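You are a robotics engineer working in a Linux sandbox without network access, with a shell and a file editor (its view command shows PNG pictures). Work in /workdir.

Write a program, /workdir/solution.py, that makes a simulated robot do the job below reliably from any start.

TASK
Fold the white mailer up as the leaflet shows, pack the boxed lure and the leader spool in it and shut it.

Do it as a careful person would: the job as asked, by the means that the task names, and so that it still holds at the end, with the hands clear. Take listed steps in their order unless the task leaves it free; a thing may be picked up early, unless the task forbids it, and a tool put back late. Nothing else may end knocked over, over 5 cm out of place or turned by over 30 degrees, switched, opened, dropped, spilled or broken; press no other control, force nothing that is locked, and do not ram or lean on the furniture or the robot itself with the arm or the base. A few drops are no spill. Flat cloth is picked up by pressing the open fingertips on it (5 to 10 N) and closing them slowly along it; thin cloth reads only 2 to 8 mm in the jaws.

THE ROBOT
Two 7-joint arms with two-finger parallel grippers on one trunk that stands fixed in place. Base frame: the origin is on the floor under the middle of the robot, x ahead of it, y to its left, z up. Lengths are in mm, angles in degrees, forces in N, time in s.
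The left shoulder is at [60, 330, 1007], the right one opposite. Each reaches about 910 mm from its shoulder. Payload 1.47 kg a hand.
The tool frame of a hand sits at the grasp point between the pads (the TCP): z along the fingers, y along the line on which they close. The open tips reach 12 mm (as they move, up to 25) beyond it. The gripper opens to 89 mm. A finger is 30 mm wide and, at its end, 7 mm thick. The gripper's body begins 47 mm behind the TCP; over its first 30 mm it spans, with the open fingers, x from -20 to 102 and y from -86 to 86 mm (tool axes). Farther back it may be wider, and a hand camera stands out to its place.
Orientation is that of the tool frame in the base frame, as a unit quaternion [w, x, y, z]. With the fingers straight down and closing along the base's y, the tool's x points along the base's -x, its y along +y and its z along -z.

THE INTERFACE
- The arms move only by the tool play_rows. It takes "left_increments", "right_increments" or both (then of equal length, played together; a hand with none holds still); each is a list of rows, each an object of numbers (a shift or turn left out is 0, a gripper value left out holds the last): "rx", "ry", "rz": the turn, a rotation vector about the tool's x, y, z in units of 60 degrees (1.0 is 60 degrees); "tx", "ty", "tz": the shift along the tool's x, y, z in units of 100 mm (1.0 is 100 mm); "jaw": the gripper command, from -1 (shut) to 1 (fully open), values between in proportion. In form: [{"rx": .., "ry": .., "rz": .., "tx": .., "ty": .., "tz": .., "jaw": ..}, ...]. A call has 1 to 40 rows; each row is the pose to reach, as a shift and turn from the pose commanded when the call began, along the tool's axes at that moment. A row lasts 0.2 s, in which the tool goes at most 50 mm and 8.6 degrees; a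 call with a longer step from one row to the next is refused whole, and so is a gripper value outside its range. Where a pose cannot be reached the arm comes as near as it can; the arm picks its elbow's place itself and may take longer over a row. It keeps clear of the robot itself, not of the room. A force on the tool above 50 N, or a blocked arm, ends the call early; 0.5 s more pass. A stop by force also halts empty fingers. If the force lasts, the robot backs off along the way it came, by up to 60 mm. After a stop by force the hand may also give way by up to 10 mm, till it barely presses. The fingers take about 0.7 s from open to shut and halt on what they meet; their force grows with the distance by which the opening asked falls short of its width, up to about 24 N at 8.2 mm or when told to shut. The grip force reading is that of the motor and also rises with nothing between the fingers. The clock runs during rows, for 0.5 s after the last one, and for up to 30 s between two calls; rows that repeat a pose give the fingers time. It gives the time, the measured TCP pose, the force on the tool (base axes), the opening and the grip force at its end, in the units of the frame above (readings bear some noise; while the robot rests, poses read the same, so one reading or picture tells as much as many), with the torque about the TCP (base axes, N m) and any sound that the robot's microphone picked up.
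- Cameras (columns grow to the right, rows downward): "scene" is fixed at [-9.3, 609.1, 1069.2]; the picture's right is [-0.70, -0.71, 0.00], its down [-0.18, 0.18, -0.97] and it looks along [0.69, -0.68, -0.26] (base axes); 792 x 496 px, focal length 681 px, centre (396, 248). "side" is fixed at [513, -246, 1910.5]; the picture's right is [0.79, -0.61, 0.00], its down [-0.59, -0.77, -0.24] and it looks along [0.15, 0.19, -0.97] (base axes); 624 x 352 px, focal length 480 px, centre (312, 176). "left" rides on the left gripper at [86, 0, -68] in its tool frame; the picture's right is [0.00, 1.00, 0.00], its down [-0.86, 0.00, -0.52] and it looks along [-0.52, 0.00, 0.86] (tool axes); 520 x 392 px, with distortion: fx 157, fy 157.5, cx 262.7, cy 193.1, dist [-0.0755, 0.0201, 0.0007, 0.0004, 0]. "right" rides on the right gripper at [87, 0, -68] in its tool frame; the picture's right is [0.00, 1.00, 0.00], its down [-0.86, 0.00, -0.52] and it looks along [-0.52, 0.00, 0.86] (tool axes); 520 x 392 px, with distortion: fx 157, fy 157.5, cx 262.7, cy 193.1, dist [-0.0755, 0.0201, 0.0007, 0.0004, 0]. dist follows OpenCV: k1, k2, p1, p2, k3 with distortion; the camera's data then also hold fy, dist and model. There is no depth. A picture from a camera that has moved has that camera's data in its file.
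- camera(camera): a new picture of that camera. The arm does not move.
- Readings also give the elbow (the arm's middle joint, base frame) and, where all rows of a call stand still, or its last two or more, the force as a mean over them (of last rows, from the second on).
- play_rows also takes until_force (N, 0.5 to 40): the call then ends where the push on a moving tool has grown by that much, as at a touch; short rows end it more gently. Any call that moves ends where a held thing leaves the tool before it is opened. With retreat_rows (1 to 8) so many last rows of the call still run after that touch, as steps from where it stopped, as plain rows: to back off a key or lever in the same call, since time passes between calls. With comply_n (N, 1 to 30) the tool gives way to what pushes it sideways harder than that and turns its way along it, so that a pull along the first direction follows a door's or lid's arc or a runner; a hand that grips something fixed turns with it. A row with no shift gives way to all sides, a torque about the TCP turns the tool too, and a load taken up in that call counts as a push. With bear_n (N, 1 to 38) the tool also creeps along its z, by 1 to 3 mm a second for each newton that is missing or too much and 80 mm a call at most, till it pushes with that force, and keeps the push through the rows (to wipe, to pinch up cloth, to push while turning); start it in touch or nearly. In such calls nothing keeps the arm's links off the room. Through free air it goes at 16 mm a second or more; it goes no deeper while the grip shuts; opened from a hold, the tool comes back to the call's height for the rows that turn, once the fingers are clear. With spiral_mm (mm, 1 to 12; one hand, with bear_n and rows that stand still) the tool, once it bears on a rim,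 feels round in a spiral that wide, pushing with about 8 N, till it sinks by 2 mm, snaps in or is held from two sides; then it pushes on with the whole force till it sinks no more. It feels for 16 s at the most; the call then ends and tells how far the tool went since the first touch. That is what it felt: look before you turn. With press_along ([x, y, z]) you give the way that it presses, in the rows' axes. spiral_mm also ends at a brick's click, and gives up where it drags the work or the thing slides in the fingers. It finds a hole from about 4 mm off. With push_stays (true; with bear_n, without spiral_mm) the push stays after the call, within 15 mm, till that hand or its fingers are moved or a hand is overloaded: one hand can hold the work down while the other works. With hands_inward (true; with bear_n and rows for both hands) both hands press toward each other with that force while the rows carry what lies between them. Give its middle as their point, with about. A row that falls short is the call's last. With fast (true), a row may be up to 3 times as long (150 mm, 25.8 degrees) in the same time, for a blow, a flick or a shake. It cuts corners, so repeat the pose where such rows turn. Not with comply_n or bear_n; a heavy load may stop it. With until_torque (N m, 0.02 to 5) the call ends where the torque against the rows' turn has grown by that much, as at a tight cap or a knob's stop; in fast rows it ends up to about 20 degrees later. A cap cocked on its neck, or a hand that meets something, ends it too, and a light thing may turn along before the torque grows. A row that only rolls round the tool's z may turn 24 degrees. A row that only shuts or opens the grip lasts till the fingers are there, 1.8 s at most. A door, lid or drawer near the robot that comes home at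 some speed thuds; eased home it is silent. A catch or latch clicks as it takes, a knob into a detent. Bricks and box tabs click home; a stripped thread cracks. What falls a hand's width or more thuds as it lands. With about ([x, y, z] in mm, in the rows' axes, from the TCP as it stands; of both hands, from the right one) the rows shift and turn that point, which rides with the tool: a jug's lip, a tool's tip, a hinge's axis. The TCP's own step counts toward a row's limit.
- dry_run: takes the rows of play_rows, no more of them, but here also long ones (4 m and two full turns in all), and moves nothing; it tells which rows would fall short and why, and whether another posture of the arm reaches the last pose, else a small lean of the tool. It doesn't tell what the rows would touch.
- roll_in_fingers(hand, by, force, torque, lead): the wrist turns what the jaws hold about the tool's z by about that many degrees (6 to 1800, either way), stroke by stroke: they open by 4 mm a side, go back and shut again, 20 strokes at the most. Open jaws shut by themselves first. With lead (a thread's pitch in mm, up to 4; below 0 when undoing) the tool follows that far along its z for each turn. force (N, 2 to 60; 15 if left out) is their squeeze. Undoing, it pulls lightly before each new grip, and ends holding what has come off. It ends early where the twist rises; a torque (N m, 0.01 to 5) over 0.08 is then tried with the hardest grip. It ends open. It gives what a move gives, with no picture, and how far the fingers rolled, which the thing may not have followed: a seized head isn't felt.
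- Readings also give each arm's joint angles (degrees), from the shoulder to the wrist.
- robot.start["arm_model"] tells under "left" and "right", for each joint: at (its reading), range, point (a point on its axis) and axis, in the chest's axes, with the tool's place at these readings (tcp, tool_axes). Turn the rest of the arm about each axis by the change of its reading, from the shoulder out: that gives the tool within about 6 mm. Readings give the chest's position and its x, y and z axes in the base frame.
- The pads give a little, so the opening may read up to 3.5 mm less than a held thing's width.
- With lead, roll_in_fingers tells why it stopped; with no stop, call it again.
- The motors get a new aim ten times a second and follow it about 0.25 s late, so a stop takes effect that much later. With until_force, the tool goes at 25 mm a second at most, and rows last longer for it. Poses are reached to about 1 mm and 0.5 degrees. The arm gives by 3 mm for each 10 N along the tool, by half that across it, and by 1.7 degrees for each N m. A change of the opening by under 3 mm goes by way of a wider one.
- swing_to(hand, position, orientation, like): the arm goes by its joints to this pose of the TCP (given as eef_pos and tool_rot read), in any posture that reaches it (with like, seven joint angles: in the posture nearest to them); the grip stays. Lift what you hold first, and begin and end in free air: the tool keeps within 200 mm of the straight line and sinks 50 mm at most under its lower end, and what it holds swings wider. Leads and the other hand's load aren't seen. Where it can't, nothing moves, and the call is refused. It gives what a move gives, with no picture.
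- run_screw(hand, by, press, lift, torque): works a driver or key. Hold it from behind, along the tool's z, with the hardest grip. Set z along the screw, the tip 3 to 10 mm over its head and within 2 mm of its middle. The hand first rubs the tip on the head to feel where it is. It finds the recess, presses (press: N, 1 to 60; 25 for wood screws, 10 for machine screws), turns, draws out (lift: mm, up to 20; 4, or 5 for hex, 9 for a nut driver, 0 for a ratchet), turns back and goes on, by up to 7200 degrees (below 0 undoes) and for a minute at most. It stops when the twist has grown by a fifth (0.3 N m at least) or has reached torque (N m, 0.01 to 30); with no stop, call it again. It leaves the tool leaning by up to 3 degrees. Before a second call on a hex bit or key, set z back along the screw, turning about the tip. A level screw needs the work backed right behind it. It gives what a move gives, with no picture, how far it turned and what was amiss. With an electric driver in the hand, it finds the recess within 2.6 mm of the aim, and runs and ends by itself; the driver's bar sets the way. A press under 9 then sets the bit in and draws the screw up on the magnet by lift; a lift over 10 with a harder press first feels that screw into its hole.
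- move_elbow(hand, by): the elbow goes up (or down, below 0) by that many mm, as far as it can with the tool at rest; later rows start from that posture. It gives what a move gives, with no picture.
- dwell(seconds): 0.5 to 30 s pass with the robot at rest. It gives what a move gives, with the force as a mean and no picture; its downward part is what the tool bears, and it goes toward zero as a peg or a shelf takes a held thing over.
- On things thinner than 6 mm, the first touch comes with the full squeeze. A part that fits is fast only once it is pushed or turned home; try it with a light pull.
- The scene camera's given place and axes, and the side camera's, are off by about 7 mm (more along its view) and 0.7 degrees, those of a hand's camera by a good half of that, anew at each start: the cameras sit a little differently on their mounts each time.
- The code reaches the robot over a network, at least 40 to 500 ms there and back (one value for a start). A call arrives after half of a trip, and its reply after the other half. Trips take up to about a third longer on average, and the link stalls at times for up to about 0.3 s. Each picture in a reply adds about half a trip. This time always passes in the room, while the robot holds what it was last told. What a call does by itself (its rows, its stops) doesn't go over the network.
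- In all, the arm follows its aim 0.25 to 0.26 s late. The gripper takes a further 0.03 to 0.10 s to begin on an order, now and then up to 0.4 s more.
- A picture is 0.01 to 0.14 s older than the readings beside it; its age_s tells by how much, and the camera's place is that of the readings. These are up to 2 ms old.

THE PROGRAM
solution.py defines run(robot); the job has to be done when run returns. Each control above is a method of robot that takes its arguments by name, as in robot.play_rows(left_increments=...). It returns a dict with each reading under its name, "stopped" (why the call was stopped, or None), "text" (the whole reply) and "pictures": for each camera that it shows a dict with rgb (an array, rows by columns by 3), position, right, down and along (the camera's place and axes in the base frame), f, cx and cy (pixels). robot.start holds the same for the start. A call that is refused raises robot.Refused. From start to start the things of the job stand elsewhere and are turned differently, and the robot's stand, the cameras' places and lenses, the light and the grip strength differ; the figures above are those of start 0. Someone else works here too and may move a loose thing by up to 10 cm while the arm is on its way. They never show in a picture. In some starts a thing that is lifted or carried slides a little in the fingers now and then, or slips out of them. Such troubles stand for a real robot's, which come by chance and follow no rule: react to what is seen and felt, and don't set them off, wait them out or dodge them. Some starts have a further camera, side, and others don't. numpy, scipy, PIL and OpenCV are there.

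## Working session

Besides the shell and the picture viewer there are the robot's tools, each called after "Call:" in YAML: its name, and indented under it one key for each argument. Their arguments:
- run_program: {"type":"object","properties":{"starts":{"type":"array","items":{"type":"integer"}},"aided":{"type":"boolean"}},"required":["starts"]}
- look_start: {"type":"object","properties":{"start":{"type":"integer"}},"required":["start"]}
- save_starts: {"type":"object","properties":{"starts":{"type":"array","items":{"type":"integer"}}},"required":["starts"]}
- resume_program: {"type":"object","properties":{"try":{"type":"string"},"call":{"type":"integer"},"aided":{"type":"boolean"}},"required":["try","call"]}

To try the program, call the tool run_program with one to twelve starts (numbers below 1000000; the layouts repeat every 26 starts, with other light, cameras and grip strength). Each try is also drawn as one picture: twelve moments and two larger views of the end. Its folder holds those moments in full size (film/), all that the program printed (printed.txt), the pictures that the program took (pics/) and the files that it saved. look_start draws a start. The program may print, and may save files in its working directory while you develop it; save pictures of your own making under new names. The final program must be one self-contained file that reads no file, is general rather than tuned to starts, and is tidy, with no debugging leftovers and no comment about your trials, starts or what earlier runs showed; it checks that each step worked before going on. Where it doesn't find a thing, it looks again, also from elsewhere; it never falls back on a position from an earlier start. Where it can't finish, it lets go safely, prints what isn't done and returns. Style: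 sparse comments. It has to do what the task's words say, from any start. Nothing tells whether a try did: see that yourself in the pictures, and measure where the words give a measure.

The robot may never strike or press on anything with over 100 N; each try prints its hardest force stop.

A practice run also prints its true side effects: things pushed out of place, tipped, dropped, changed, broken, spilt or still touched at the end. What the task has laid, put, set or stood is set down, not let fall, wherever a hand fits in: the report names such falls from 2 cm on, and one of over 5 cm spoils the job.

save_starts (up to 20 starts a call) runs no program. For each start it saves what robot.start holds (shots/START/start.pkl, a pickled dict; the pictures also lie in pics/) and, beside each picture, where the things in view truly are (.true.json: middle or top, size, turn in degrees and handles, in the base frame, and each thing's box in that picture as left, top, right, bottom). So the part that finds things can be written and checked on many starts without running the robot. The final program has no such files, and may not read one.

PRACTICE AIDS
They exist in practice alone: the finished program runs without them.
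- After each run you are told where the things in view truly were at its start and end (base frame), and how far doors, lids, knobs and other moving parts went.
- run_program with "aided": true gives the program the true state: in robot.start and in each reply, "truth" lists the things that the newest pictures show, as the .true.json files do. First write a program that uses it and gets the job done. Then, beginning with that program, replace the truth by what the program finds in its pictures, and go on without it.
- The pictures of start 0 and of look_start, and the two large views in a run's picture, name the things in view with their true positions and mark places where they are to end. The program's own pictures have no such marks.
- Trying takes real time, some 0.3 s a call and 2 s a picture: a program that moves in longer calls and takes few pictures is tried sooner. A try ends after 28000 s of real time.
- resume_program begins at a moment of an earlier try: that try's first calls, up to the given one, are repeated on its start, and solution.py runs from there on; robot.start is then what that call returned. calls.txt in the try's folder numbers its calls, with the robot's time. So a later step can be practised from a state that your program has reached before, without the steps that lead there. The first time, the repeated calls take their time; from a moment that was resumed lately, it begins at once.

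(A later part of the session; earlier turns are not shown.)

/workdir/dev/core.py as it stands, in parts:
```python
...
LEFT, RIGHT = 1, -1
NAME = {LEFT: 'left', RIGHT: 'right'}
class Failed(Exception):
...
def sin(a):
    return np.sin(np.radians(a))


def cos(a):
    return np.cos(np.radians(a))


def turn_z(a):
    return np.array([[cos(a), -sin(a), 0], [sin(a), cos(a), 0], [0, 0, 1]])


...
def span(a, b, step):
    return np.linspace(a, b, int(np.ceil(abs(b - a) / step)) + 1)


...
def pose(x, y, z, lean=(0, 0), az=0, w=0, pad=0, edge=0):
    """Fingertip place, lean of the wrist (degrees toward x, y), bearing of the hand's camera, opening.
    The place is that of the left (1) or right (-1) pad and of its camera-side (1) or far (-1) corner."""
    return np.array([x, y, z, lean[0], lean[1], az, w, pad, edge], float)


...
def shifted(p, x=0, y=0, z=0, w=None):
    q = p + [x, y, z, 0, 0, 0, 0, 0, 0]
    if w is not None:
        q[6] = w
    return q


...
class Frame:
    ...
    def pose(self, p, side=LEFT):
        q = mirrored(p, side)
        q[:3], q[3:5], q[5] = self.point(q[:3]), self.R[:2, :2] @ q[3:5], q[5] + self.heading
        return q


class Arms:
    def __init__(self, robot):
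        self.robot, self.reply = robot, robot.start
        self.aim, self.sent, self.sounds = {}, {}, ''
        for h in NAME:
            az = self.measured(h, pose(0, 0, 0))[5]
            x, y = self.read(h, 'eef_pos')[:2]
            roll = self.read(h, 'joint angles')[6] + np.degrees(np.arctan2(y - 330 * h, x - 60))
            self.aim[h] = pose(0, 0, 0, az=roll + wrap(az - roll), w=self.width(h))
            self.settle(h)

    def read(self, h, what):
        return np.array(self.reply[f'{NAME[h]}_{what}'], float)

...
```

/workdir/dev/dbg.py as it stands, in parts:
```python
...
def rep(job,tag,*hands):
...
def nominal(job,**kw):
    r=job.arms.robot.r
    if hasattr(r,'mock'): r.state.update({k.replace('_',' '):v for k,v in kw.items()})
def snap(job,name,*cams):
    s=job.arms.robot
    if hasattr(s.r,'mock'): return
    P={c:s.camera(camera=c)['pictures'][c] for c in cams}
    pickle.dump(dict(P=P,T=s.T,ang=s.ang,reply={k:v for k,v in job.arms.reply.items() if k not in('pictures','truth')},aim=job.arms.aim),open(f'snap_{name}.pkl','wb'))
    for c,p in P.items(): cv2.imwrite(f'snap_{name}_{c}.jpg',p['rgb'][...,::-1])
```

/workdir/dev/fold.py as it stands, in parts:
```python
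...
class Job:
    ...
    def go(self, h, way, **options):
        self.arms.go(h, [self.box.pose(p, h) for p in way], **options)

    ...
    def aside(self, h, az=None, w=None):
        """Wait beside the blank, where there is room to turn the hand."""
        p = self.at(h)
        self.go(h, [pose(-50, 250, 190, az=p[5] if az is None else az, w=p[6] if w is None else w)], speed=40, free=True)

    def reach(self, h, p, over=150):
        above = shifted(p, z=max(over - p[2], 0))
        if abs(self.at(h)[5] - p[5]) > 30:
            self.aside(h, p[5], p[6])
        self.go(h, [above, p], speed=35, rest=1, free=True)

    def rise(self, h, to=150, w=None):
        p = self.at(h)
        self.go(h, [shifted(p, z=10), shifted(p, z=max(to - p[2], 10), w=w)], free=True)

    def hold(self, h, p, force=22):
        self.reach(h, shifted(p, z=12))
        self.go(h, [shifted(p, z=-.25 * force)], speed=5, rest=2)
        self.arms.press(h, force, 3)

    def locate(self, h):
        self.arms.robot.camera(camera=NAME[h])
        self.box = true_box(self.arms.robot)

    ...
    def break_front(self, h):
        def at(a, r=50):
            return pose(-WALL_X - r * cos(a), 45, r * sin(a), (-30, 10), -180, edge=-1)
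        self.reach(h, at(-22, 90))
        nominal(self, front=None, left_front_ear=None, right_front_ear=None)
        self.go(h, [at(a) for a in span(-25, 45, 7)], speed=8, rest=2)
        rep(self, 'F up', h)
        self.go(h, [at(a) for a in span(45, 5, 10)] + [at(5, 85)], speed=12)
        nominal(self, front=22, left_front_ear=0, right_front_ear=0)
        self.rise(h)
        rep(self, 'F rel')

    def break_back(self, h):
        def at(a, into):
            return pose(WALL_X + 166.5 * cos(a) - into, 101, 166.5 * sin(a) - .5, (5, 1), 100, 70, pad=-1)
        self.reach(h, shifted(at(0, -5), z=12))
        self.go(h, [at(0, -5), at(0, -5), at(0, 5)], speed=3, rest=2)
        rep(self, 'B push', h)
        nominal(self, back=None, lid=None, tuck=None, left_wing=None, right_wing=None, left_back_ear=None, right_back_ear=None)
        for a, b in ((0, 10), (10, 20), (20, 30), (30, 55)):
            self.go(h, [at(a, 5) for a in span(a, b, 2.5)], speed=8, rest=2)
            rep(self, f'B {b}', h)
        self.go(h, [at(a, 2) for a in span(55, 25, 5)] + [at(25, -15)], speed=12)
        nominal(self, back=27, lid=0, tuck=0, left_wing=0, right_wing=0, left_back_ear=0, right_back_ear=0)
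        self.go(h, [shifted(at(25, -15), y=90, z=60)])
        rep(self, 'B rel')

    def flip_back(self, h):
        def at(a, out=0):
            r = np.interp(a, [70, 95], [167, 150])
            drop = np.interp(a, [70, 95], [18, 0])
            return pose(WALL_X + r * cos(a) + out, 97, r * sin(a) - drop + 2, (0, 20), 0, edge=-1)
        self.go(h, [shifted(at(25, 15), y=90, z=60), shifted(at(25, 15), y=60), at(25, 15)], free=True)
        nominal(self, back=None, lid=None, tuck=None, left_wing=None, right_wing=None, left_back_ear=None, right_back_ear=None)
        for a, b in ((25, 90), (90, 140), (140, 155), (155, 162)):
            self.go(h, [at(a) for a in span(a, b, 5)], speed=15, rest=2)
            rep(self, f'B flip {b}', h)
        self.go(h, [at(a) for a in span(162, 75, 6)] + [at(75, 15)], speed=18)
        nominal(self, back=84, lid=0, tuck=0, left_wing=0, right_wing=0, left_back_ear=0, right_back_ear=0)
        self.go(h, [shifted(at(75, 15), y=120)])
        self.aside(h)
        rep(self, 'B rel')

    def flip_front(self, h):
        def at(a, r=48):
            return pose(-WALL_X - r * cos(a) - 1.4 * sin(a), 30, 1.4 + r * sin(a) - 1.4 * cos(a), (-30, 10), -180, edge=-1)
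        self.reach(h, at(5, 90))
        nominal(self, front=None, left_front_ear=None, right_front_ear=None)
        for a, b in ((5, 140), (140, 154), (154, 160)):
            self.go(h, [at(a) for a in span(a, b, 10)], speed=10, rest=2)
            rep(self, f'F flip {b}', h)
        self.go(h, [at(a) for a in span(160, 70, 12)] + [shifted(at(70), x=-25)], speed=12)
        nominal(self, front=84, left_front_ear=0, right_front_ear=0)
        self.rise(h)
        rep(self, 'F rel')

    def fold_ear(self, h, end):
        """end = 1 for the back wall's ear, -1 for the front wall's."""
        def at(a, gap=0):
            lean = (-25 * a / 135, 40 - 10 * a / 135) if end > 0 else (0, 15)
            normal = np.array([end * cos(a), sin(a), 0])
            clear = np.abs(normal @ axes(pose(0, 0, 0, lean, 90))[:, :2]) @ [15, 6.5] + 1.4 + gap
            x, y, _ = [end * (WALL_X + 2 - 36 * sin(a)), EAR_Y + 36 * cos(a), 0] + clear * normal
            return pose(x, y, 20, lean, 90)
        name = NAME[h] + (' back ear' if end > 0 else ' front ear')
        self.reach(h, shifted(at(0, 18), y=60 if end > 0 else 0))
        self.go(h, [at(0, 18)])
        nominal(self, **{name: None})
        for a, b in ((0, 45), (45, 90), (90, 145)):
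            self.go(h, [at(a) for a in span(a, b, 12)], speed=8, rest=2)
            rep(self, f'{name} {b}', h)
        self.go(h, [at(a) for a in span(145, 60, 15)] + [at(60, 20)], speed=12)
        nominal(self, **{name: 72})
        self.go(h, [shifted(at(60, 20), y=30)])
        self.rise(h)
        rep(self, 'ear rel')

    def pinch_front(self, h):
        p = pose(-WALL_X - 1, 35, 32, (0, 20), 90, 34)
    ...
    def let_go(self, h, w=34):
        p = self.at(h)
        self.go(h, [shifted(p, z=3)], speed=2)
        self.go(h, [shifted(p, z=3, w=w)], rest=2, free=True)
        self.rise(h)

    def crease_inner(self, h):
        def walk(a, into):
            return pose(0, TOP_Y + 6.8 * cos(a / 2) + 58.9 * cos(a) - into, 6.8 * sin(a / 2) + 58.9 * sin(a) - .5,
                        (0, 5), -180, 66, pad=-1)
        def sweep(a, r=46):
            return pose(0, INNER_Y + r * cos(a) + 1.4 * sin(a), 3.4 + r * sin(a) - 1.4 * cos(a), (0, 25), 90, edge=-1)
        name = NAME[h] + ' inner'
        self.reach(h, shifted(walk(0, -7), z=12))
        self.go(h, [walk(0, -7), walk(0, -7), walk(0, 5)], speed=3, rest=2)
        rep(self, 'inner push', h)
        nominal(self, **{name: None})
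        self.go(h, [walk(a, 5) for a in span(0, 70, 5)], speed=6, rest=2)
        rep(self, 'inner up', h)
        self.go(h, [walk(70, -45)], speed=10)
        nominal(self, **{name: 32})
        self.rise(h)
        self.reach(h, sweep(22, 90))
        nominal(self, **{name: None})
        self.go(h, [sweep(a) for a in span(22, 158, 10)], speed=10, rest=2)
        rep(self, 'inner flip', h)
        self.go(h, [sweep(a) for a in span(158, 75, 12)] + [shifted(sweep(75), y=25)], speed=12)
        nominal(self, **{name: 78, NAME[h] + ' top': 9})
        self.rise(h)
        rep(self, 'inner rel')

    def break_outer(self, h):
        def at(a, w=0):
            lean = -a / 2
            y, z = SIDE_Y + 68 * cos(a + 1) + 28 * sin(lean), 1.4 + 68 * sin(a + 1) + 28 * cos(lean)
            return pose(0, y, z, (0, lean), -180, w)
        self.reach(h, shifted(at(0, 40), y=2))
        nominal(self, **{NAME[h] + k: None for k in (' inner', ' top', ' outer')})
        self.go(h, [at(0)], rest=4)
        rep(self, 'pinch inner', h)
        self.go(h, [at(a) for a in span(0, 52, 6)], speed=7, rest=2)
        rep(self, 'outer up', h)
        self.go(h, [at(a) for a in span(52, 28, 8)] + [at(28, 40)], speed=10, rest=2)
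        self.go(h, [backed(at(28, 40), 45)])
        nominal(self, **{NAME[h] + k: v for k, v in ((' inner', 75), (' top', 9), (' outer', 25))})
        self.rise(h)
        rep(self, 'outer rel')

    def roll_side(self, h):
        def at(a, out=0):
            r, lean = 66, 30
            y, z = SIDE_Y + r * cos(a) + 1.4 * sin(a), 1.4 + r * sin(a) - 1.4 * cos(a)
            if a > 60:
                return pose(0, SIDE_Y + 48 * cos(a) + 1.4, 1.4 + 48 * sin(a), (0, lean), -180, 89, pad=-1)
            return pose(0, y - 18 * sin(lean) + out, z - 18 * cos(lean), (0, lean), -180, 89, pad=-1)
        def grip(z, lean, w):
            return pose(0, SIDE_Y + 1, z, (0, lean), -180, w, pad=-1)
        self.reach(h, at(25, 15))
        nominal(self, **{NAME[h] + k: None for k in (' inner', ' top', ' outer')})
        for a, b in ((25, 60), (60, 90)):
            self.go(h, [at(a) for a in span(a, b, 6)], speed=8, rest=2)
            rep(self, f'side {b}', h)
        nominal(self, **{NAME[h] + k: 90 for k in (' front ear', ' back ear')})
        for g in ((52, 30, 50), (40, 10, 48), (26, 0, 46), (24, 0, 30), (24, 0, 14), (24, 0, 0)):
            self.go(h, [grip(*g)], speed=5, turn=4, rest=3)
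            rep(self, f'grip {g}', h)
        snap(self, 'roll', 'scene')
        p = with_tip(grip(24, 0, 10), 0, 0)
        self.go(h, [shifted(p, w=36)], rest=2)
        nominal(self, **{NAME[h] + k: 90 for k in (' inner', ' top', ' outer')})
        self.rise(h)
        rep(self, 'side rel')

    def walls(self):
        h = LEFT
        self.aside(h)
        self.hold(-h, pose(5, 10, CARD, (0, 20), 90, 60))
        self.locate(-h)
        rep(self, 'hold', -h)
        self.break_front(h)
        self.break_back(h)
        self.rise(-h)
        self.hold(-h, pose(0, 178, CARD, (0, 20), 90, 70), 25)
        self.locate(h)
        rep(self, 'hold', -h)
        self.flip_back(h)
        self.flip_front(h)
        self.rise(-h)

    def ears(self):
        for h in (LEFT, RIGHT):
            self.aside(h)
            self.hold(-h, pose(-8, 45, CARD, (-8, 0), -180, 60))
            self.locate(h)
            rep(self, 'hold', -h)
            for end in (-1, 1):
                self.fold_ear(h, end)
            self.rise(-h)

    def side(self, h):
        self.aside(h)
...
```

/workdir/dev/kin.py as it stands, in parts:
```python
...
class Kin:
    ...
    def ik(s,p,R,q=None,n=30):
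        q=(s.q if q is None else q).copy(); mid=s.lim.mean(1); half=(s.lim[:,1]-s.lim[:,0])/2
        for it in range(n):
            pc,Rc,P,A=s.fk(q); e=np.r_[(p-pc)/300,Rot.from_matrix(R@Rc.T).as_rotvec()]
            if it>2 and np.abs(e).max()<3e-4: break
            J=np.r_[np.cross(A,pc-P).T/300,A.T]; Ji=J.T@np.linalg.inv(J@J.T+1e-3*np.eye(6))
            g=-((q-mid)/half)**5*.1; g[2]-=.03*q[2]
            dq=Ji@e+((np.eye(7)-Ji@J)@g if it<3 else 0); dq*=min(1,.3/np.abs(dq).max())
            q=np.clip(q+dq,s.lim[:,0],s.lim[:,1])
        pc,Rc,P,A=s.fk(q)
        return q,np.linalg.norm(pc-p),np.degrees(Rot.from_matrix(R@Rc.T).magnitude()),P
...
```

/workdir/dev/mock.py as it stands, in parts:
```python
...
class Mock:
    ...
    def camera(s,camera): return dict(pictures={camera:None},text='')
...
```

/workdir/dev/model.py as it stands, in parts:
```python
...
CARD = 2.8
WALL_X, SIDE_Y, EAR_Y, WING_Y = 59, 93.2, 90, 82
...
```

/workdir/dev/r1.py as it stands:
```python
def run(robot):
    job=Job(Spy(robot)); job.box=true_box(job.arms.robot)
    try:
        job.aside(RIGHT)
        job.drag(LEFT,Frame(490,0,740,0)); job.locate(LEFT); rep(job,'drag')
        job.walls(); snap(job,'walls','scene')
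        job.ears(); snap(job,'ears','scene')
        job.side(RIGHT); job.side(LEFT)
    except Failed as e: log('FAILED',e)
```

```bash
cd /workdir/dev; python3 - <<'EOF'
s=open('kin.py').read()
s=s.replace("""J=np.r_[np.cross(A,pc-P).T/300,A.T]; Ji=J.T@np.linalg.inv(J@J.T+1e-3*np.eye(6))
""","""J=np.r_[np.cross(A,pc-P).T/300,A.T]; Ji=J.T@np.linalg.inv(J@J.T+1e-3*np.eye(6))
            d=Ji@e; st=((q<=s.lim[:,0]+1e-6)&(d<0))|((q>=s.lim[:,1]-1e-6)&(d>0))
            if st.any(): J[:,st]=0; Ji=J.T@np.linalg.inv(J@J.T+1e-4*np.eye(6))
""")
open('kin.py','w').write(s)
s=open('fold.py').read()
s=s.replace("az=p[5] if az is None else az,","az=np.clip(p[5], -180, 120) if az is None else az,")
s=s.replace("""        for h in (LEFT, RIGHT):
            self.aside(h)
            self.hold(-h, pose(-8, 45, CARD, (-8, 0), -180, 60))
            self.locate(h)
            rep(self, 'hold', -h)
            for end in (-1, 1):
                self.fold_ear(h, end)
            self.rise(-h)
""","""        for h in (LEFT, RIGHT):
            self.aside(h)
            self.locate(h)
            self.pinch_front(-h)
            self.locate(h)
            for end in (1, -1):
                self.fold_ear(h, end)
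            self.let_go(-h)
            nominal(self, front=86)
""")
open('fold.py','w').write(s)
EOF
./mk fold.py r1.py; time python3 mock.py "(490,0,740,0)" | grep -v ': $' | head -24
```

```text
drag: r.j7=0
hold: r.j7=0 r.j2=0 r.SHORT=-235
F up: l.cam-table=-23 l.link-table=-16 l.body-table=-3
B push: l.stretch=48
hold: r.SHORT=-294 r.j7=0 r.j2=0
pinch F: r.SHORT=-262 r.j7=0 r.j2=0 r.link-F=5
pinch F: r.SHORT=-112 r.j7=0 r.j2=0
right back ear 45: r.SHORT=-382 r.j2=0 r.j7=0
pinch F: r.j5=7
inner push: r.j5=0 r.j7=0 r.SHORT=-409 r.j1=0 r.j3=0 r.j6=0 r.stretch=29 r.j4=0
inner up: r.SHORT=-409 r.j1=0 r.j4=0 r.j5=0 r.j6=0 r.j7=0
inner flip: r.SHORT=-400 r.j1=0 r.j4=0 r.j5=0 r.j6=0 r.j7=0 r.j3=0
inner rel: r.SHORT=-94 r.j1=0 r.j3=0 r.j7=0
pinch inner: r.SHORT=-225 r.j1=0 r.j3=0 r.j7=0 r.j5=0
outer up: r.SHORT=-273 r.j1=0 r.j3=0 r.j5=0
outer rel: r.SHORT=-273 r.j1=0 r.j3=0 r.j5=0
side 60: r.SHORT=-252 r.j1=0 r.j3=0 r.j5=0 r.body-ri=5
side 90: r.SHORT=-154 r.j1=0 r.j3=0 r.tip-rbe=-1
grip (52, 30, 50): r.SHORT=-129 r.j1=0 r.j3=0 r.tip-rbe=2
grip (40, 10, 48): r.SHORT=-249 r.j1=0 r.j3=0 r.tip-rbe=2
grip (26, 0, 46): r.SHORT=-314 r.j1=0 r.j3=0 r.j5=0 r.tip-rbe=2
grip (24, 0, 30): r.SHORT=-310 r.j1=0 r.j3=0 r.j5=0 r.tip-rbe=3
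grip (24, 0, 14): r.SHORT=-302 r.j1=0 r.j3=0 r.j5=0 r.tip-rbe=2
grip (24, 0, 0): r.SHORT=-295 r.j1=0 r.j3=0 r.j5=0 r.tip-rbe=1
real	0m43.372s
user	0m42.829s
sys	0m0.661s
```

Call:
run_program:
  starts: [23]
  aided: true

```text
start 23: the program crashed; ended at 22 s after 10 calls; force stops 0; side effects: none; picture: runs/019_start23/film.png
truly, at the start (base frame, mm): white mailer middle [572.0, 48.0, 741.0], turned -94.0 degrees; boxed lure middle [781.0, 262.0, 749.0], turned 99.0 degrees; white mailer inside top [576.0, 47.0, 743.0], turned -94.0 degrees; leader spool middle [652.0, -338.0, 748.0], turned 86.0 degrees; white mailer right inner wall middle [557.0, -143.0, 741.0], turned to 0.0 degrees (shut 90.0, open 0.0); white mailer right wall top middle [559.0, -110.0, 741.0], turned to 0.0 degrees (shut 90.0, open 0.0); white mailer right outer wall middle [562.0, -76.0, 741.0], turned to -0.0 degrees (shut 90.0, open 0.0); white mailer right back ear middle [651.0, -75.0, 741.0], turned to 0.0 degrees (shut 90.0, open 0.0); white mailer right front ear middle [475.0, -61.0, 741.0], turned to -0.0 degrees (shut 90.0, open 0.0); white mailer right lid wing middle [741.0, -70.0, 741.0], turned to 0.0 degrees (shut 90.0, open 0.0); white mailer back wall middle [661.0, 41.0, 741.0], turned to -0.0 degrees (shut 90.0, open 0.0); white mailer front wall middle [483.0, 55.0, 741.0], turned to 0.0 degrees (shut 90.0, open 0.0); white mailer lid middle [749.0, 34.0, 741.0], turned to -0.0 degrees (shut 90.0, open 0.0)
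truly, at the end (base frame, mm): white mailer middle [503.0, 17.0, 741.0], turned -90.0 degrees; boxed lure middle [781.0, 262.0, 749.0], turned 99.0 degrees; white mailer inside top [507.0, 17.0, 743.0], turned -90.0 degrees; leader spool middle [652.0, -338.0, 748.0], turned 86.0 degrees; white mailer back wall middle [592.0, 17.0, 741.0], turned to 0.0 degrees (shut 90.0, open 0.0); white mailer front wall middle [414.0, 18.0, 742.0], turned to 0.2 degrees (shut 90.0, open 0.0); white mailer right outer wall middle [502.0, -107.0, 742.0], turned to 0.0 degrees (shut 90.0, open 0.0); white mailer right inner wall middle [502.0, -174.0, 742.0], turned to -0.0 degrees (shut 90.0, open 0.0); white mailer right back ear middle [590.0, -99.0, 742.0], turned to 0.3 degrees (shut 90.0, open 0.0); white mailer right wall top middle [502.0, -140.0, 742.0], turned to -0.0 degrees (shut 90.0, open 0.0); white mailer left outer wall middle [503.0, 141.0, 742.0], turned to 0.0 degrees (shut 90.0, open 0.0); white mailer right front ear middle [414.0, -98.0, 742.0], turned to 0.3 degrees (shut 90.0, open 0.0); white mailer left back ear middle [591.0, 133.0, 742.0], turned to 0.1 degrees (shut 90.0, open 0.0); white mailer lid middle [680.0, 17.0, 742.0], turned to 0.0 degrees (shut 90.0, open 0.0); white mailer left front ear middle [415.0, 134.0, 742.0], turned to 0.0 degrees (shut 90.0, open 0.0); white mailer left wall top middle [503.0, 175.0, 742.0], turned to -0.0 degrees (shut 90.0, open 0.0)
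truly, parts that move: white mailer right inner wall turns from 90 (shut) to 0 (open) degrees: 0 at the start, 0 to 0 on the way, -0 at the end; white mailer right wall top turns from 90 (shut) to 0 (open) degrees: 0 at the start, 0 to 0 on the way, -0 at the end; white mailer right outer wall turns from 90 (shut) to 0 (open) degrees: -0 at the start, -0 to 0.1 on the way, 0 at the end; white mailer right back ear turns from 90 (shut) to 0 (open) degrees: 0 at the start, 0 to 0.3 on the way, 0.3 at the end; white mailer right front ear turns from 90 (shut) to 0 (open) degrees: -0 at the start, -0 to 0.3 on the way, 0.3 at the end; white mailer right lid wing turns from 90 (shut) to 0 (open) degrees: 0 at the start, 0 to 0 on the way, 0 at the end; white mailer back wall turns from 90 (shut) to 0 (open) degrees: -0 at the start, -0 to -0 on the way, 0 at the end; white mailer front wall turns from 90 (shut) to 0 (open) degrees: 0 at the start, 0 to 0.2 on the way, 0.2 at the end
Traceback (most recent call last):
  File "solution.py", line 565, in run
    job.drag(LEFT,Frame(490,0,740,0)); job.locate(LEFT); rep(job,'drag')
                                                         ~~~^^^^^^^^^^^^
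  File "solution.py", line 289, in rep
    if hasattr(s.r,'mock'): return s.r.note(tag)
                                   ~~~~~~~~^^^^^
TypeError: Robot.__getattr__.<locals>.call() takes 0 positional arguments but 1 was given
```

```bash
cd /workdir; ./lg 100
```

```text
runs/019_start23
  [7] STOP stopped in row 3 (left hand): the held thing left the tool; the commanded pose is now the measured one
Traceback (most recent call last):
  File "solution.py", line 565, in run
    job.drag(LEFT,Frame(490,0,740,0)); job.locate(LEFT); rep(job,'drag')
                                                         ~~~^^^^^^^^^^^^
  File "solution.py", line 289, in rep
    if hasattr(s.r,'mock'): return s.r.note(tag)
                                   ~~~~~~~~^^^^^
TypeError: Robot.__getattr__.<locals>.call() takes 0 positional arguments but 1 was given
```

```bash
cd /workdir/dev; sed -i "s/roll = self.read(h, 'joint angles')\[6\]/roll = h * self.read(h, 'joint angles')[6]/" core.py; sed -i "s/hasattr(s.r,'mock')/type(s.r).__name__=='Mock'/; s/hasattr(r,'mock')/type(r).__name__=='Mock'/" dbg.py; ./mk fold.py r1.py; python3 mock.py "(490,0,740,0)" | grep -v ': $' | grep -v grip| head -24
```

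```text
F up: l.cam-table=-23 l.link-table=-16 l.body-table=-3
B push: l.stretch=48
pinch F: r.link-F=5
inner push: r.j7=0
inner flip: r.j7=6
side 60: r.j7=0 r.body-ri=5
side 90: r.tip-rbe=-1
inner push: l.j7=0
inner flip: l.j7=6
side 60: l.j7=0 l.body-li=5
side 90: l.tip-lbe=-1
rows 1643
```

Call:
run_program:
  starts: [23]
  aided: true

```text
start 23: the program ran to its end; ended at 457 s after 200 calls; force stops 0; side effects: none; picture: runs/020_start23/film.png
truly, at the start (base frame, mm): white mailer middle [572.0, 48.0, 741.0], turned -94.0 degrees; boxed lure middle [781.0, 262.0, 749.0], turned 99.0 degrees; white mailer inside top [576.0, 47.0, 743.0], turned -94.0 degrees; leader spool middle [652.0, -338.0, 748.0], turned 86.0 degrees; white mailer right inner wall middle [557.0, -143.0, 741.0], turned to 0.0 degrees (shut 90.0, open 0.0); white mailer right wall top middle [559.0, -110.0, 741.0], turned to 0.0 degrees (shut 90.0, open 0.0); white mailer right outer wall middle [562.0, -76.0, 741.0], turned to -0.0 degrees (shut 90.0, open 0.0); white mailer right back ear middle [651.0, -75.0, 741.0], turned to 0.0 degrees (shut 90.0, open 0.0); white mailer right front ear middle [475.0, -61.0, 741.0], turned to -0.0 degrees (shut 90.0, open 0.0); white mailer right lid wing middle [741.0, -70.0, 741.0], turned to 0.0 degrees (shut 90.0, open 0.0); white mailer back wall middle [661.0, 41.0, 741.0], turned to -0.0 degrees (shut 90.0, open 0.0); white mailer front wall middle [483.0, 55.0, 741.0], turned to 0.0 degrees (shut 90.0, open 0.0); white mailer lid middle [749.0, 34.0, 741.0], turned to -0.0 degrees (shut 90.0, open 0.0)
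truly, at the end (base frame, mm): white mailer middle [559.0, 12.0, 742.0], turned -104.0 degrees; boxed lure middle [781.0, 262.0, 749.0], turned 99.0 degrees; white mailer inside top [563.0, 11.0, 743.0], turned -104.0 degrees; leader spool middle [652.0, -338.0, 748.0], turned 86.0 degrees; white mailer front wall middle [475.0, 32.0, 754.0], turned to 23.7 degrees (shut 90.0, open 0.0); white mailer left outer wall middle [588.0, 132.0, 742.0], turned to 0.3 degrees (shut 90.0, open 0.0); white mailer right front ear middle [447.0, -81.0, 753.0], turned to -1.5 degrees (shut 90.0, open 0.0); white mailer left front ear middle [503.0, 145.0, 753.0], turned to -1.5 degrees (shut 90.0, open 0.0); white mailer left wall top middle [596.0, 165.0, 742.0], turned to -0.2 degrees (shut 90.0, open 0.0); white mailer left back ear middle [672.0, 103.0, 742.0], turned to 0.3 degrees (shut 90.0, open 0.0); white mailer left inner wall middle [604.0, 197.0, 742.0], turned to -0.1 degrees (shut 90.0, open 0.0); white mailer right outer wall middle [529.0, -109.0, 742.0], turned to 0.1 degrees (shut 90.0, open 0.0); white mailer back wall middle [646.0, -10.0, 742.0], turned to 0.5 degrees (shut 90.0, open 0.0); white mailer right wall top middle [521.0, -142.0, 742.0], turned to -0.2 degrees (shut 90.0, open 0.0); white mailer right inner wall middle [513.0, -174.0, 742.0], turned to 0.2 degrees (shut 90.0, open 0.0); white mailer right back ear middle [617.0, -122.0, 742.0], turned to 1.3 degrees (shut 90.0, open 0.0)
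truly, parts that move: white mailer right inner wall turns from 90 (shut) to 0 (open) degrees: 0 at the start, 0 to 1.5 on the way, 0.2 at the end; white mailer right wall top turns from 90 (shut) to 0 (open) degrees: 0 at the start, -0.5 to 1.6 on the way, -0.2 at the end; white mailer right outer wall turns from 90 (shut) to 0 (open) degrees: -0 at the start, -0.1 to 2.1 on the way, 0.1 at the end; white mailer right back ear turns from 90 (shut) to 0 (open) degrees: 0 at the start, 0 to 1.7 on the way, 1.3 at the end; white mailer right front ear turns from 90 (shut) to 0 (open) degrees: -0 at the start, -1.6 to -0 on the way, -1.5 at the end; white mailer right lid wing turns from 90 (shut) to 0 (open) degrees: 0 at the start, 0 to 0.5 on the way, 0.5 at the end; white mailer back wall turns from 90 (shut) to 0 (open) degrees: -0 at the start, -0 to 12.7 on the way, 0.5 at the end; white mailer front wall turns from 90 (shut) to 0 (open) degrees: 0 at the start, 0 to 58.5 on the way, 23.7 at the end
```

```bash
cd /workdir; ./lg 100
```

```text
runs/020_start23
  [7] STOP stopped in row 4 (left hand): the held thing left the tool; the commanded pose is now the measured one
  [9] STOP stopped in row 3 (left hand): the held thing left the tool; the commanded pose is now the measured one
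[11] drag: M[507, 19, 742, -1, 0]
[19] hold: rF[-1.9 -1.3 20.4] w62
[22] F up: lF[-2.6  0.5 -3. ] w0 F=47
[24] F rel: F=21
[27] B push: lF[ 5.7 -0.5  0. ] w71
[28] B 10: lF[ 5.1 -0.4  0.1] w71 B=6 L=6
[29] B 20: lF[3.9 0.9 0.1] w71 B=13 L=11
[30] B 30: lF[-0.   0.3 -0.2] w70 B=0 L=-0
[31] B 55: lF[-0.3  0.1  0. ] w70
[33] B rel:
  [34] STOP stopped in row 4 (right hand): the held thing left the tool; the commanded pose is now the measured one
[41] hold: rF[-3.5 -0.3 24.6] w73
[43] B flip 90: lF[ 0.1 -0.2  0. ] w0
[44] B flip 140: lF[-0.3 -0.1 -0.1] w0
[45] B flip 155: lF[-0.2  0.2 -0.3] w0
[46] B flip 162: lF[ 0.   0.2 -0.2] w0
[49] B rel:
[52] F flip 140: lF[-3.4  1.7 -0.8] w0 rt=2 ro=2 F=58 M[552, 13, 753, -12, 5]
[53] F flip 154: lF[-3.4  2.2 -0.2] w0 rbe=2 M[557, 12, 747, -13, 3]
[54] F flip 160: lF[-2.9  1.6 -0.1] w0 rt=-0 M[557, 12, 744, -13, 1]
[56] F rel: ro=-0 F=31 M[558, 12, 742, -14, 0]
  [57] STOP stopped in row 3 (right hand): the held thing left the tool; the commanded pose is now the measured one
[66] pinch F: rF[0.1 0.  0.1] w0
[71] left back ear 45: lF[-0.3  0.2  0.3] w0
[72] left back ear 90: lF[ 0.2 -0.1  0.1] w0
[73] left back ear 145: lF[0.2 0.1 0.4] w0
[76] ear rel:
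[79] left front ear 45: lF[ 0.1  0.2 -0.1] w0 F=24 lfe=-2
[80] left front ear 90: lF[ 0.7 -0.1  0.1] w0
[81] left front ear 145: lF[-0.1  0.   0. ] w0
[84] ear rel:
[94] pinch F: lF[ 0.2 -0.2 -0.4] w0
[98] right back ear 45: rF[-0.2  0.1 -0.1] w0
[99] right back ear 90: rF[0.1 0.3 0. ] w0
[100] right back ear 145: rF[ 0.  -0.2 -0.2] w0
[103] ear rel:
[106] right front ear 45: rF[ 0.   0.3 -0.1] w0 rfe=-2
[107] right front ear 90: rF[-0.1  0.  -0.2] w0
[108] right front ear 145: rF[-0.4  0.  -0.1] w0
[111] ear rel:
[122] pinch F: lF[ 0.1  0.2 -0.2] w0
[125] inner push: rF[-0.   0.1  0.1] w66 M[559, 18, 742, -14, 0]
[126] inner up: rF[-0.2  0.1 -0.1] w66
[131] inner flip: rF[ 0.3 -0.3 -0.3] w0
[133] inner rel:
[137] pinch inner: rF[ 0.   0.1 -0.2] w0
[138] outer up: rF[ 0.3 -0.2  0. ] w0
[141] outer rel:
[144] side 60: rF[-0.3  0.1  0.2] w89
[145] side 90: rF[-0.  -0.  -0.1] w89
[146] grip (52, 30, 50): rF[ 0.4 -0.1 -0.2] w50
[147] grip (40, 10, 48): rF[ 0.1 -0.3 -0.2] w48
[148] grip (26, 0, 46): rF[0.1 0.  0.3] w46
[149] grip (24, 0, 30): rF[ 0.1  0.1 -0. ] w30
[150] grip (24, 0, 14): rF[-0.2 -0.2  0. ] w14
[151] grip (24, 0, 0): rF[0.  0.1 0.2] w0
[154] side rel:
[165] pinch F: rF[-0.2  0.2 -0.5] w0
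[168] inner push: lF[-0.2  1.6  2.8] w67 M[559, 14, 742, -14, 0]
[169] inner up: lF[ 0.  -0.2  0.1] w66 M[559, 12, 742, -14, 0]
[174] inner flip: lF[ 0.1 -0.5 -0.1] w0
[176] inner rel:
[180] pinch inner: lF[-0.1  0.1 -0.2] w0
[181] outer up: lF[-0.1  0.  -0.1] w0
[184] outer rel:
[187] side 60: lF[ 0.2 -0.1 -0.1] w88
[188] side 90: lF[-0.1 -0.1  0.3] w88
[189] grip (52, 30, 50): lF[-0.1  0.1  0.2] w50
[190] grip (40, 10, 48): lF[ 0.3  0.1 -0.2] w48
[191] grip (26, 0, 46): lF[-0.1  0.  -0.2] w46
[192] grip (24, 0, 30): lF[-0.1  0.1 -0. ] w31
[193] grip (24, 0, 14): lF[-0.1  0.   0.3] w14
[194] grip (24, 0, 0): lF[-0.  -0.1 -0. ] w0
[197] side rel:
```

```bash
cd /workdir/dev; cat >> dbg.py <<'EOF'
def expect(job,name,lo,hi=200):
    s=job.arms.robot
    if type(s.r).__name__=='Mock': return
    if not lo<=s.ang.get(name,-99)<=hi: snap(job,'fail','scene'); raise Failed(f'{name}={s.ang.get(name)}')
EOF
python3 - <<'EOF'
import re
s=open('fold.py').read()
a=s.index("    def break_back"); b=s.index("    def flip_front")
s=s[:a]+'''    def break_back(self, h):
        def at(a, into, twist=0):
            x, y = np.array([WALL_X + 162 * cos(a), 102]) - into * np.array([cos(18), sin(18)])
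            return pose(x, y, 162 * sin(a) - .5, turn_z(18)[:2, :2] @ [5, twist], 108, 70, pad=-1)
        self.reach(h, shifted(at(0, -6), z=12))
        self.go(h, [at(0, -6), at(0, -6), at(0, 5)], speed=3, rest=2)
        rep(self, 'B push', h)
        nominal(self, back=None, lid=None, tuck=None, left_wing=None, right_wing=None, left_back_ear=None, right_back_ear=None)
        self.go(h, [at(4.5, 5), at(4.5, 5, 28)], speed=5, turn=5, rest=2)
        rep(self, 'B twist', h)
        for a, b in ((5, 15), (15, 25), (25, 35), (35, 80)):
            self.go(h, [at(a, 6, 28) for a in span(a, b, 3.5)], speed=11, rest=2)
            rep(self, f'B {b}', h)
        expect(self, 'back', 60)
        self.go(h, [at(a, 2, 28) for a in span(80, 38, 6)] + [at(38, -15, 28)], speed=18)
        nominal(self, back=40, lid=0, tuck=0, left_wing=0, right_wing=0, left_back_ear=0, right_back_ear=0)
        self.go(h, [shifted(at(38, -15, 28), y=90, z=30)])
        rep(self, 'B rel')

    def flip_back(self, h):
        def at(a, out=0):
            r, drop, y = (np.interp(a, [70, 95, 120], v) for v in ([167, 150, 150], [18, 0, 0], [97, 97, 60]))
            return pose(WALL_X + r * cos(a) + out, y, r * sin(a) - drop + 2, (0, 20), 0, edge=-1)
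        self.go(h, [shifted(at(38, 15), y=90, z=30), shifted(at(38, 15), y=60), at(38, 15)], free=True)
        nominal(self, back=None, lid=None, tuck=None, left_wing=None, right_wing=None, left_back_ear=None, right_back_ear=None)
        for a, b in ((38, 90), (90, 140), (140, 155), (155, 162)):
            self.go(h, [at(a) for a in span(a, b, 7)], speed=20, rest=2)
            rep(self, f'B flip {b}', h)
        self.go(h, [at(a) for a in span(162, 75, 8)] + [at(75, 15)], speed=25)
        nominal(self, back=84, lid=0, tuck=0, left_wing=0, right_wing=0, left_back_ear=0, right_back_ear=0)
        self.go(h, [shifted(at(75, 15), y=120)])
        self.aside(h)
        rep(self, 'B rel')
        expect(self, 'back', 70)

'''+s[b:]
s=s.replace("1.4 * sin(a), 30, 1.4","1.4 * sin(a), 45, 1.4")
s=s.replace("""        self.flip_back(h)
        self.flip_front(h)
""","""        self.flip_back(h)
        self.rise(-h)
        self.locate(h)
        self.hold(-h, pose(25, 45, CARD, (-10, 4), -180, 50))
        self.locate(h)
        rep(self, 'hold', -h)
        self.flip_front(h)
""")
s=s.replace("self.hold(-h, pose(0, 178, CARD","self.hold(-h, pose(0, 168, CARD")
s=s.replace("""        rep(self, 'F rel')

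    def fold_ear""","""        rep(self, 'F rel')
        expect(self, 'front', 70)

    def fold_ear""")
s=s.replace("""        rep(self, 'ear rel')
""","""        rep(self, 'ear rel')
        expect(self, name, 50)
""")
s=s.replace("""        def walk(a, into):""","""        def walk(a, into, twist=0):""").replace("(0, 5), -180, 66, pad=-1)","(-twist, 5), -180, 66, pad=-1)")
s=s.replace("""        self.go(h, [walk(a, 5) for a in span(0, 70, 5)], speed=6, rest=2)
        rep(self, 'inner up', h)
        self.go(h, [walk(70, -45)], speed=10)""","""        self.go(h, [walk(10, 6), walk(10, 6, 25)], speed=5, turn=5, rest=2)
        rep(self, 'inner twist', h)
        self.go(h, [walk(a, 6, 25) for a in span(10, 75, 6)], speed=7, rest=2)
        rep(self, 'inner up', h)
        expect(self, name, 40)
        self.go(h, [walk(a, 0, 25) for a in span(75, 35, 10)] + [walk(35, -12, 25)], speed=12)""")
s=s.replace("""        rep(self, 'outer rel')
""","""        rep(self, 'outer rel')
        expect(self, NAME[h] + ' outer', 15)
""").replace("""        rep(self, 'side rel')
""","""        rep(self, 'side rel')
        expect(self, NAME[h] + ' outer', 80)
""")
open('fold.py','w').write(s)
EOF
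./mk fold.py r1.py; python3 mock.py "(490,0,740,0)" | grep -v ': $' | grep -v grip| head -24
```

```text
F up: l.cam-table=-23 l.link-table=-16 l.body-table=-3
B rel: r.link-B=6
hold: r.back-L=6 r.back-rw=6
F flip 140: r.back-L=6 r.back-rw=6 HANDS=29
F flip 154: r.back-L=6 r.back-rw=6 HANDS=28
F flip 160: r.back-L=6 r.back-rw=6 HANDS=26
F rel: r.back-L=6 r.back-rw=6 HANDS=26 r.cam-F=-1
pinch F: r.cam-F=0 r.link-F=5
left back ear 45: l.j6=0 l.j7=0 l.SHORT=-283 l.j1=0 l.j3=3
left back ear 90: l.SHORT=-176 l.j7=0 l.j1=0 l.j3=0
left back ear 145: l.SHORT=-10 l.j1=2 l.j3=0 l.j7=0
ear rel: l.j7=0 l.j3=0 l.SHORT=-184 l.j1=0
left front ear 45: l.SHORT=-180 l.j7=0 l.j6=0
left front ear 90: l.SHORT=-153 l.j7=0
left front ear 145: l.SHORT=-205 l.j7=0
ear rel: l.SHORT=-182 l.j7=0
inner push: r.j7=0
side 60: r.j7=0 r.body-ri=5
side 90: r.tip-rbe=-1
inner push: l.j7=0
side 60: l.j7=0 l.body-li=5
side 90: l.tip-lbe=-1
rows 1768
```

```bash
cd /workdir/dev; sed -i 's/g\[2\]-=.03\*q\[2\]/g[2]-=.15*q[2]/' kin.py; sed -i 's/pose(25, 45, CARD, (-10, 4), -180, 50)/pose(25, 45, CARD, (-9, 0), -180, 50)/' fold.py; ./mk fold.py r1.py; python3 mock.py "(490,0,740,0)" | grep -v ': $' | grep -v grip| head -14
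```

```text
F up: l.cam-table=-23 l.link-table=-16 l.body-table=-3
B rel: r.link-B=6
hold: r.back-L=4
F flip 140: r.back-L=4 HANDS=27
F flip 154: r.back-L=4 HANDS=26
F flip 160: r.back-L=4 HANDS=26
F rel: r.back-L=4 HANDS=26 r.cam-F=0
pinch F: r.cam-F=2 r.back-L=5 r.link-F=5
inner push: r.j7=3
side 60: r.j7=0 r.body-ri=5
side 90: r.j2=2 r.tip-rbe=-1
side rel: r.j2=0
pinch F: r.j2=0 r.j7=1
inner push: l.j7=4
```

Call:
run_program:
  starts: [23]
  aided: true

```text
start 23: the program ran to its end; ended at 134 s after 54 calls; force stops 1, the hardest at 50 N; side effects: mailer is still touched; mailer flap is still touched; picture: runs/021_start23/film.png
truly, at the start (base frame, mm): white mailer middle [572.0, 48.0, 741.0], turned -94.0 degrees; boxed lure middle [781.0, 262.0, 749.0], turned 99.0 degrees; white mailer inside top [576.0, 47.0, 743.0], turned -94.0 degrees; leader spool middle [652.0, -338.0, 748.0], turned 86.0 degrees; white mailer right inner wall middle [557.0, -143.0, 741.0], turned to 0.0 degrees (shut 90.0, open 0.0); white mailer right wall top middle [559.0, -110.0, 741.0], turned to 0.0 degrees (shut 90.0, open 0.0); white mailer right outer wall middle [562.0, -76.0, 741.0], turned to -0.0 degrees (shut 90.0, open 0.0); white mailer right back ear middle [651.0, -75.0, 741.0], turned to 0.0 degrees (shut 90.0, open 0.0); white mailer right front ear middle [475.0, -61.0, 741.0], turned to -0.0 degrees (shut 90.0, open 0.0); white mailer right lid wing middle [741.0, -70.0, 741.0], turned to 0.0 degrees (shut 90.0, open 0.0); white mailer back wall middle [661.0, 41.0, 741.0], turned to -0.0 degrees (shut 90.0, open 0.0); white mailer front wall middle [483.0, 55.0, 741.0], turned to 0.0 degrees (shut 90.0, open 0.0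); white mailer lid middle [749.0, 34.0, 741.0], turned to -0.0 degrees (shut 90.0, open 0.0)
truly, at the end (base frame, mm): white mailer middle [522.0, 21.0, 782.0], turned -89.0 degrees; boxed lure middle [781.0, 262.0, 749.0], turned 99.0 degrees; white mailer inside top [526.0, 21.0, 780.0], turned -89.0 degrees; leader spool middle [652.0, -338.0, 748.0], turned 86.0 degrees; white mailer right outer wall middle [524.0, -103.0, 783.0], turned to 1.8 degrees (shut 90.0, open 0.0); white mailer front wall middle [465.0, 20.0, 849.0], turned to 20.4 degrees (shut 90.0, open 0.0); white mailer lid middle [608.0, 22.0, 797.0], turned to 108.6 degrees (shut 90.0, open 0.0); white mailer tuck flap middle [579.0, 22.0, 875.0], turned to 4.3 degrees (shut 90.0, open 0.0); white mailer right lid wing middle [609.0, -83.0, 797.0], turned to 0.1 degrees (shut 90.0, open 0.0); white mailer right front ear middle [467.0, -96.0, 848.0], turned to 0.3 degrees (shut 90.0, open 0.0); white mailer back wall middle [596.0, 22.0, 742.0], turned to 43.3 degrees (shut 90.0, open 0.0); white mailer right wall top middle [525.0, -137.0, 783.0], turned to -0.3 degrees (shut 90.0, open 0.0); white mailer right back ear middle [596.0, -94.0, 742.0], turned to 0.8 degrees (shut 90.0, open 0.0); white mailer right inner wall middle [527.0, -170.0, 784.0], turned to 0.3 degrees (shut 90.0, open 0.0); white mailer left lid wing middle [604.0, 126.0, 797.0], turned to 4.6 degrees (shut 90.0, open 0.0); white mailer left outer wall middle [521.0, 145.0, 783.0], turned to 1.0 degrees (shut 90.0, open 0.0)
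truly, parts that move: white mailer right inner wall turns from 90 (shut) to 0 (open) degrees: 0 at the start, 0 to 0.8 on the way, 0.3 at the end; white mailer right wall top turns from 90 (shut) to 0 (open) degrees: 0 at the start, -0.7 to 0 on the way, -0.3 at the end; white mailer right outer wall turns from 90 (shut) to 0 (open) degrees: -0 at the start, -0 to 1.8 on the way, 1.8 at the end; white mailer right back ear turns from 90 (shut) to 0 (open) degrees: 0 at the start, -6.6 to 0.8 on the way, 0.8 at the end; white mailer right front ear turns from 90 (shut) to 0 (open) degrees: -0 at the start, -0 to 0.3 on the way, 0.3 at the end; white mailer right lid wing turns from 90 (shut) to 0 (open) degrees: 0 at the start, 0 to 0.1 on the way, 0.1 at the end; white mailer back wall turns from 90 (shut) to 0 (open) degrees: -0 at the start, -0 to 81.8 on the way, 43.3 at the end; white mailer front wall turns from 90 (shut) to 0 (open) degrees: 0 at the start, 0 to 46.7 on the way, 20.4 at the end
```

```bash
cd /workdir; ./lg 100 | grep -v 'held thing'
```

```text
runs/021_start23
[10] drag: M[508, 20, 741, 0, 0]
[18] hold: rF[-3.4 -1.2 21.1] w62
[21] F up: lF[-2.9  0.4 -2.5] w0 F=47
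[23] F rel: F=21
[26] B push: lF[7.8 0.8 0. ] w72
[27] B twist: lF[5.7 2.2 0.2] w71 B=3 L=3
[28] B 15: lF[6.5 1.2 0.5] w71 B=9 L=8 lw=4
[29] B 25: lF[5.6 2.8 0.5] w71 B=15 L=14 lw=9
[30] B 35: lF[4.6 1.9 1.4] w71 B=25
[31] B 80: lF[ 3.6  0.2 -2.1] w70 B=68 L=18 lw=17
[33] B rel: B=29 L=4 lw=5
[41] hold: rF[-2.9  0.7 23.4] w72
[43] B flip 90: lF[ 0.8 -0.3 -0. ] w0 B=82 L=12 lw=6 M[505, 20, 742, 1, 0]
[44] B flip 140: lF[ 0.5 -0.3  0.7] w0
[45] B flip 155: lF[ 0.9 -0.6  1.7] w0 rbe=-4 L=29
[46] B flip 162: lF[1.6 0.4 1.8] w0 rbe=-7 L=37 lw=5
[49] B rel: rbe=-1 B=77 L=16
  [54] STOP stopped in row 12 (right hand): the force on the tool passed its limit at 50 N (the readings are from after th
FAILED stopped in row 12 (right hand): the force on the tool passed its limit at 50 N (the readings are from after the stop); the commanded pose is now the measured one
```

View /workdir/runs/021_start23/film.png

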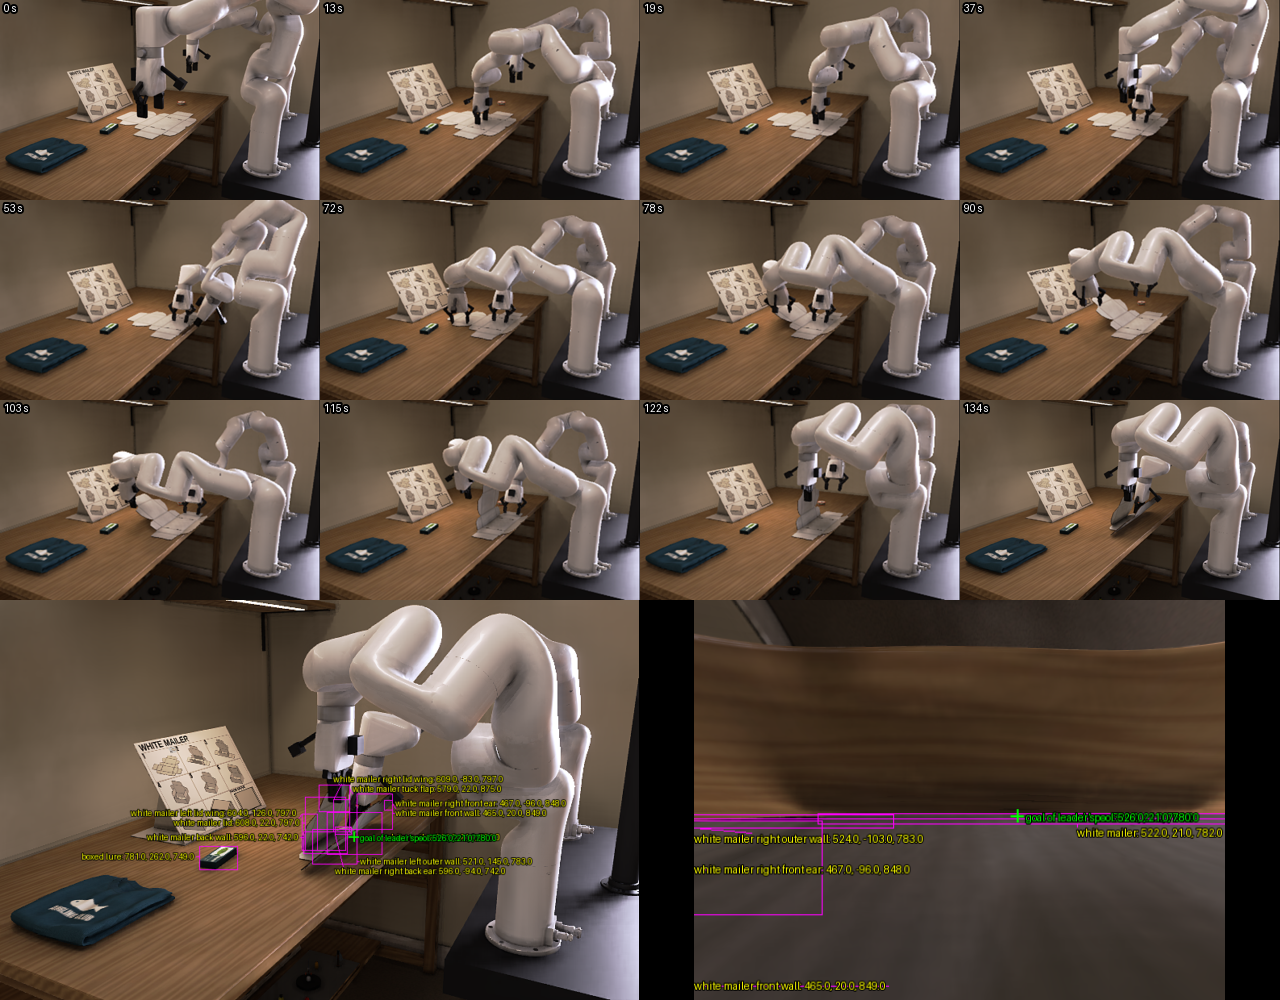

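```bash
cd /workdir/dev; python3 - <<'EOF'
s=open('fold.py').read()
s=s.replace("(35, 80)):","(35, 68)):").replace("expect(self, 'back', 60)","expect(self, 'back', 45)").replace("span(80, 38, 6)] + [at(38, -15, 28)]","span(68, 30, 6)] + [at(30, -15, 28)]").replace("shifted(at(38, -15, 28)","shifted(at(30, -15, 28)").replace("back=40","back=30")
s=s.replace("""            r, drop, y = (np.interp(a, [70, 95, 120], v) for v in ([167, 150, 150], [18, 0, 0], [97, 97, 60]))""",
"""            r, drop, y = (np.interp(a, [70, 95, 115, 135, 146], v) for v in
                          ([167, 150, 135, 90, 50], [18, 0, 0, 0, 0], [97, 97, 70, 30, 10]))""")
s=s.replace("at(38, 15)","at(30, 15)").replace("((38, 90), (90, 140), (140, 155), (155, 162))","((30, 90), (90, 135), (135, 146), (146, 156), (156, 163))").replace("span(162, 75, 8)","span(163, 75, 6)").replace("span(a, b, 7)], speed=20","span(a, b, 5.5)], speed=20")
s=s.replace("pose(5, 10, CARD, (0, 20), 90, 60)","pose(-5, 10, CARD, (0, 20), 90, 56)").replace("pose(25, 45, CARD, (-9, 0), -180, 50)","pose(20, 45, CARD, (-9, 0), -180, 50)")
s=s.replace("""        for a, b in ((5, 15), (15, 25), (25, 35), (35, 68)):""","""        for a, b in ((5, 35), (35, 68)):""")
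open('fold.py','w').write(s)
s=open('dbg.py').read()
s=s.replace("""    if not lo<=s.ang.get(name,-99)<=hi:""","""    if not lo<=s.ang.get(name,-99)<=hi: s.camera(camera='scene'); s.camera(camera='side')
    if not lo<=s.ang.get(name,-99)<=hi:""")
open('dbg.py','w').write(s)
EOF
./mk fold.py r1.py; cat ../runs/021_start23/calls.txt | sed -n 8,12p | cut -c1-150
```

```text
8 18.6 s play_rows
9 20.4 s play_rows
10 20.4 s camera
11 23.2 s play_rows
12 30.6 s play_rows
```

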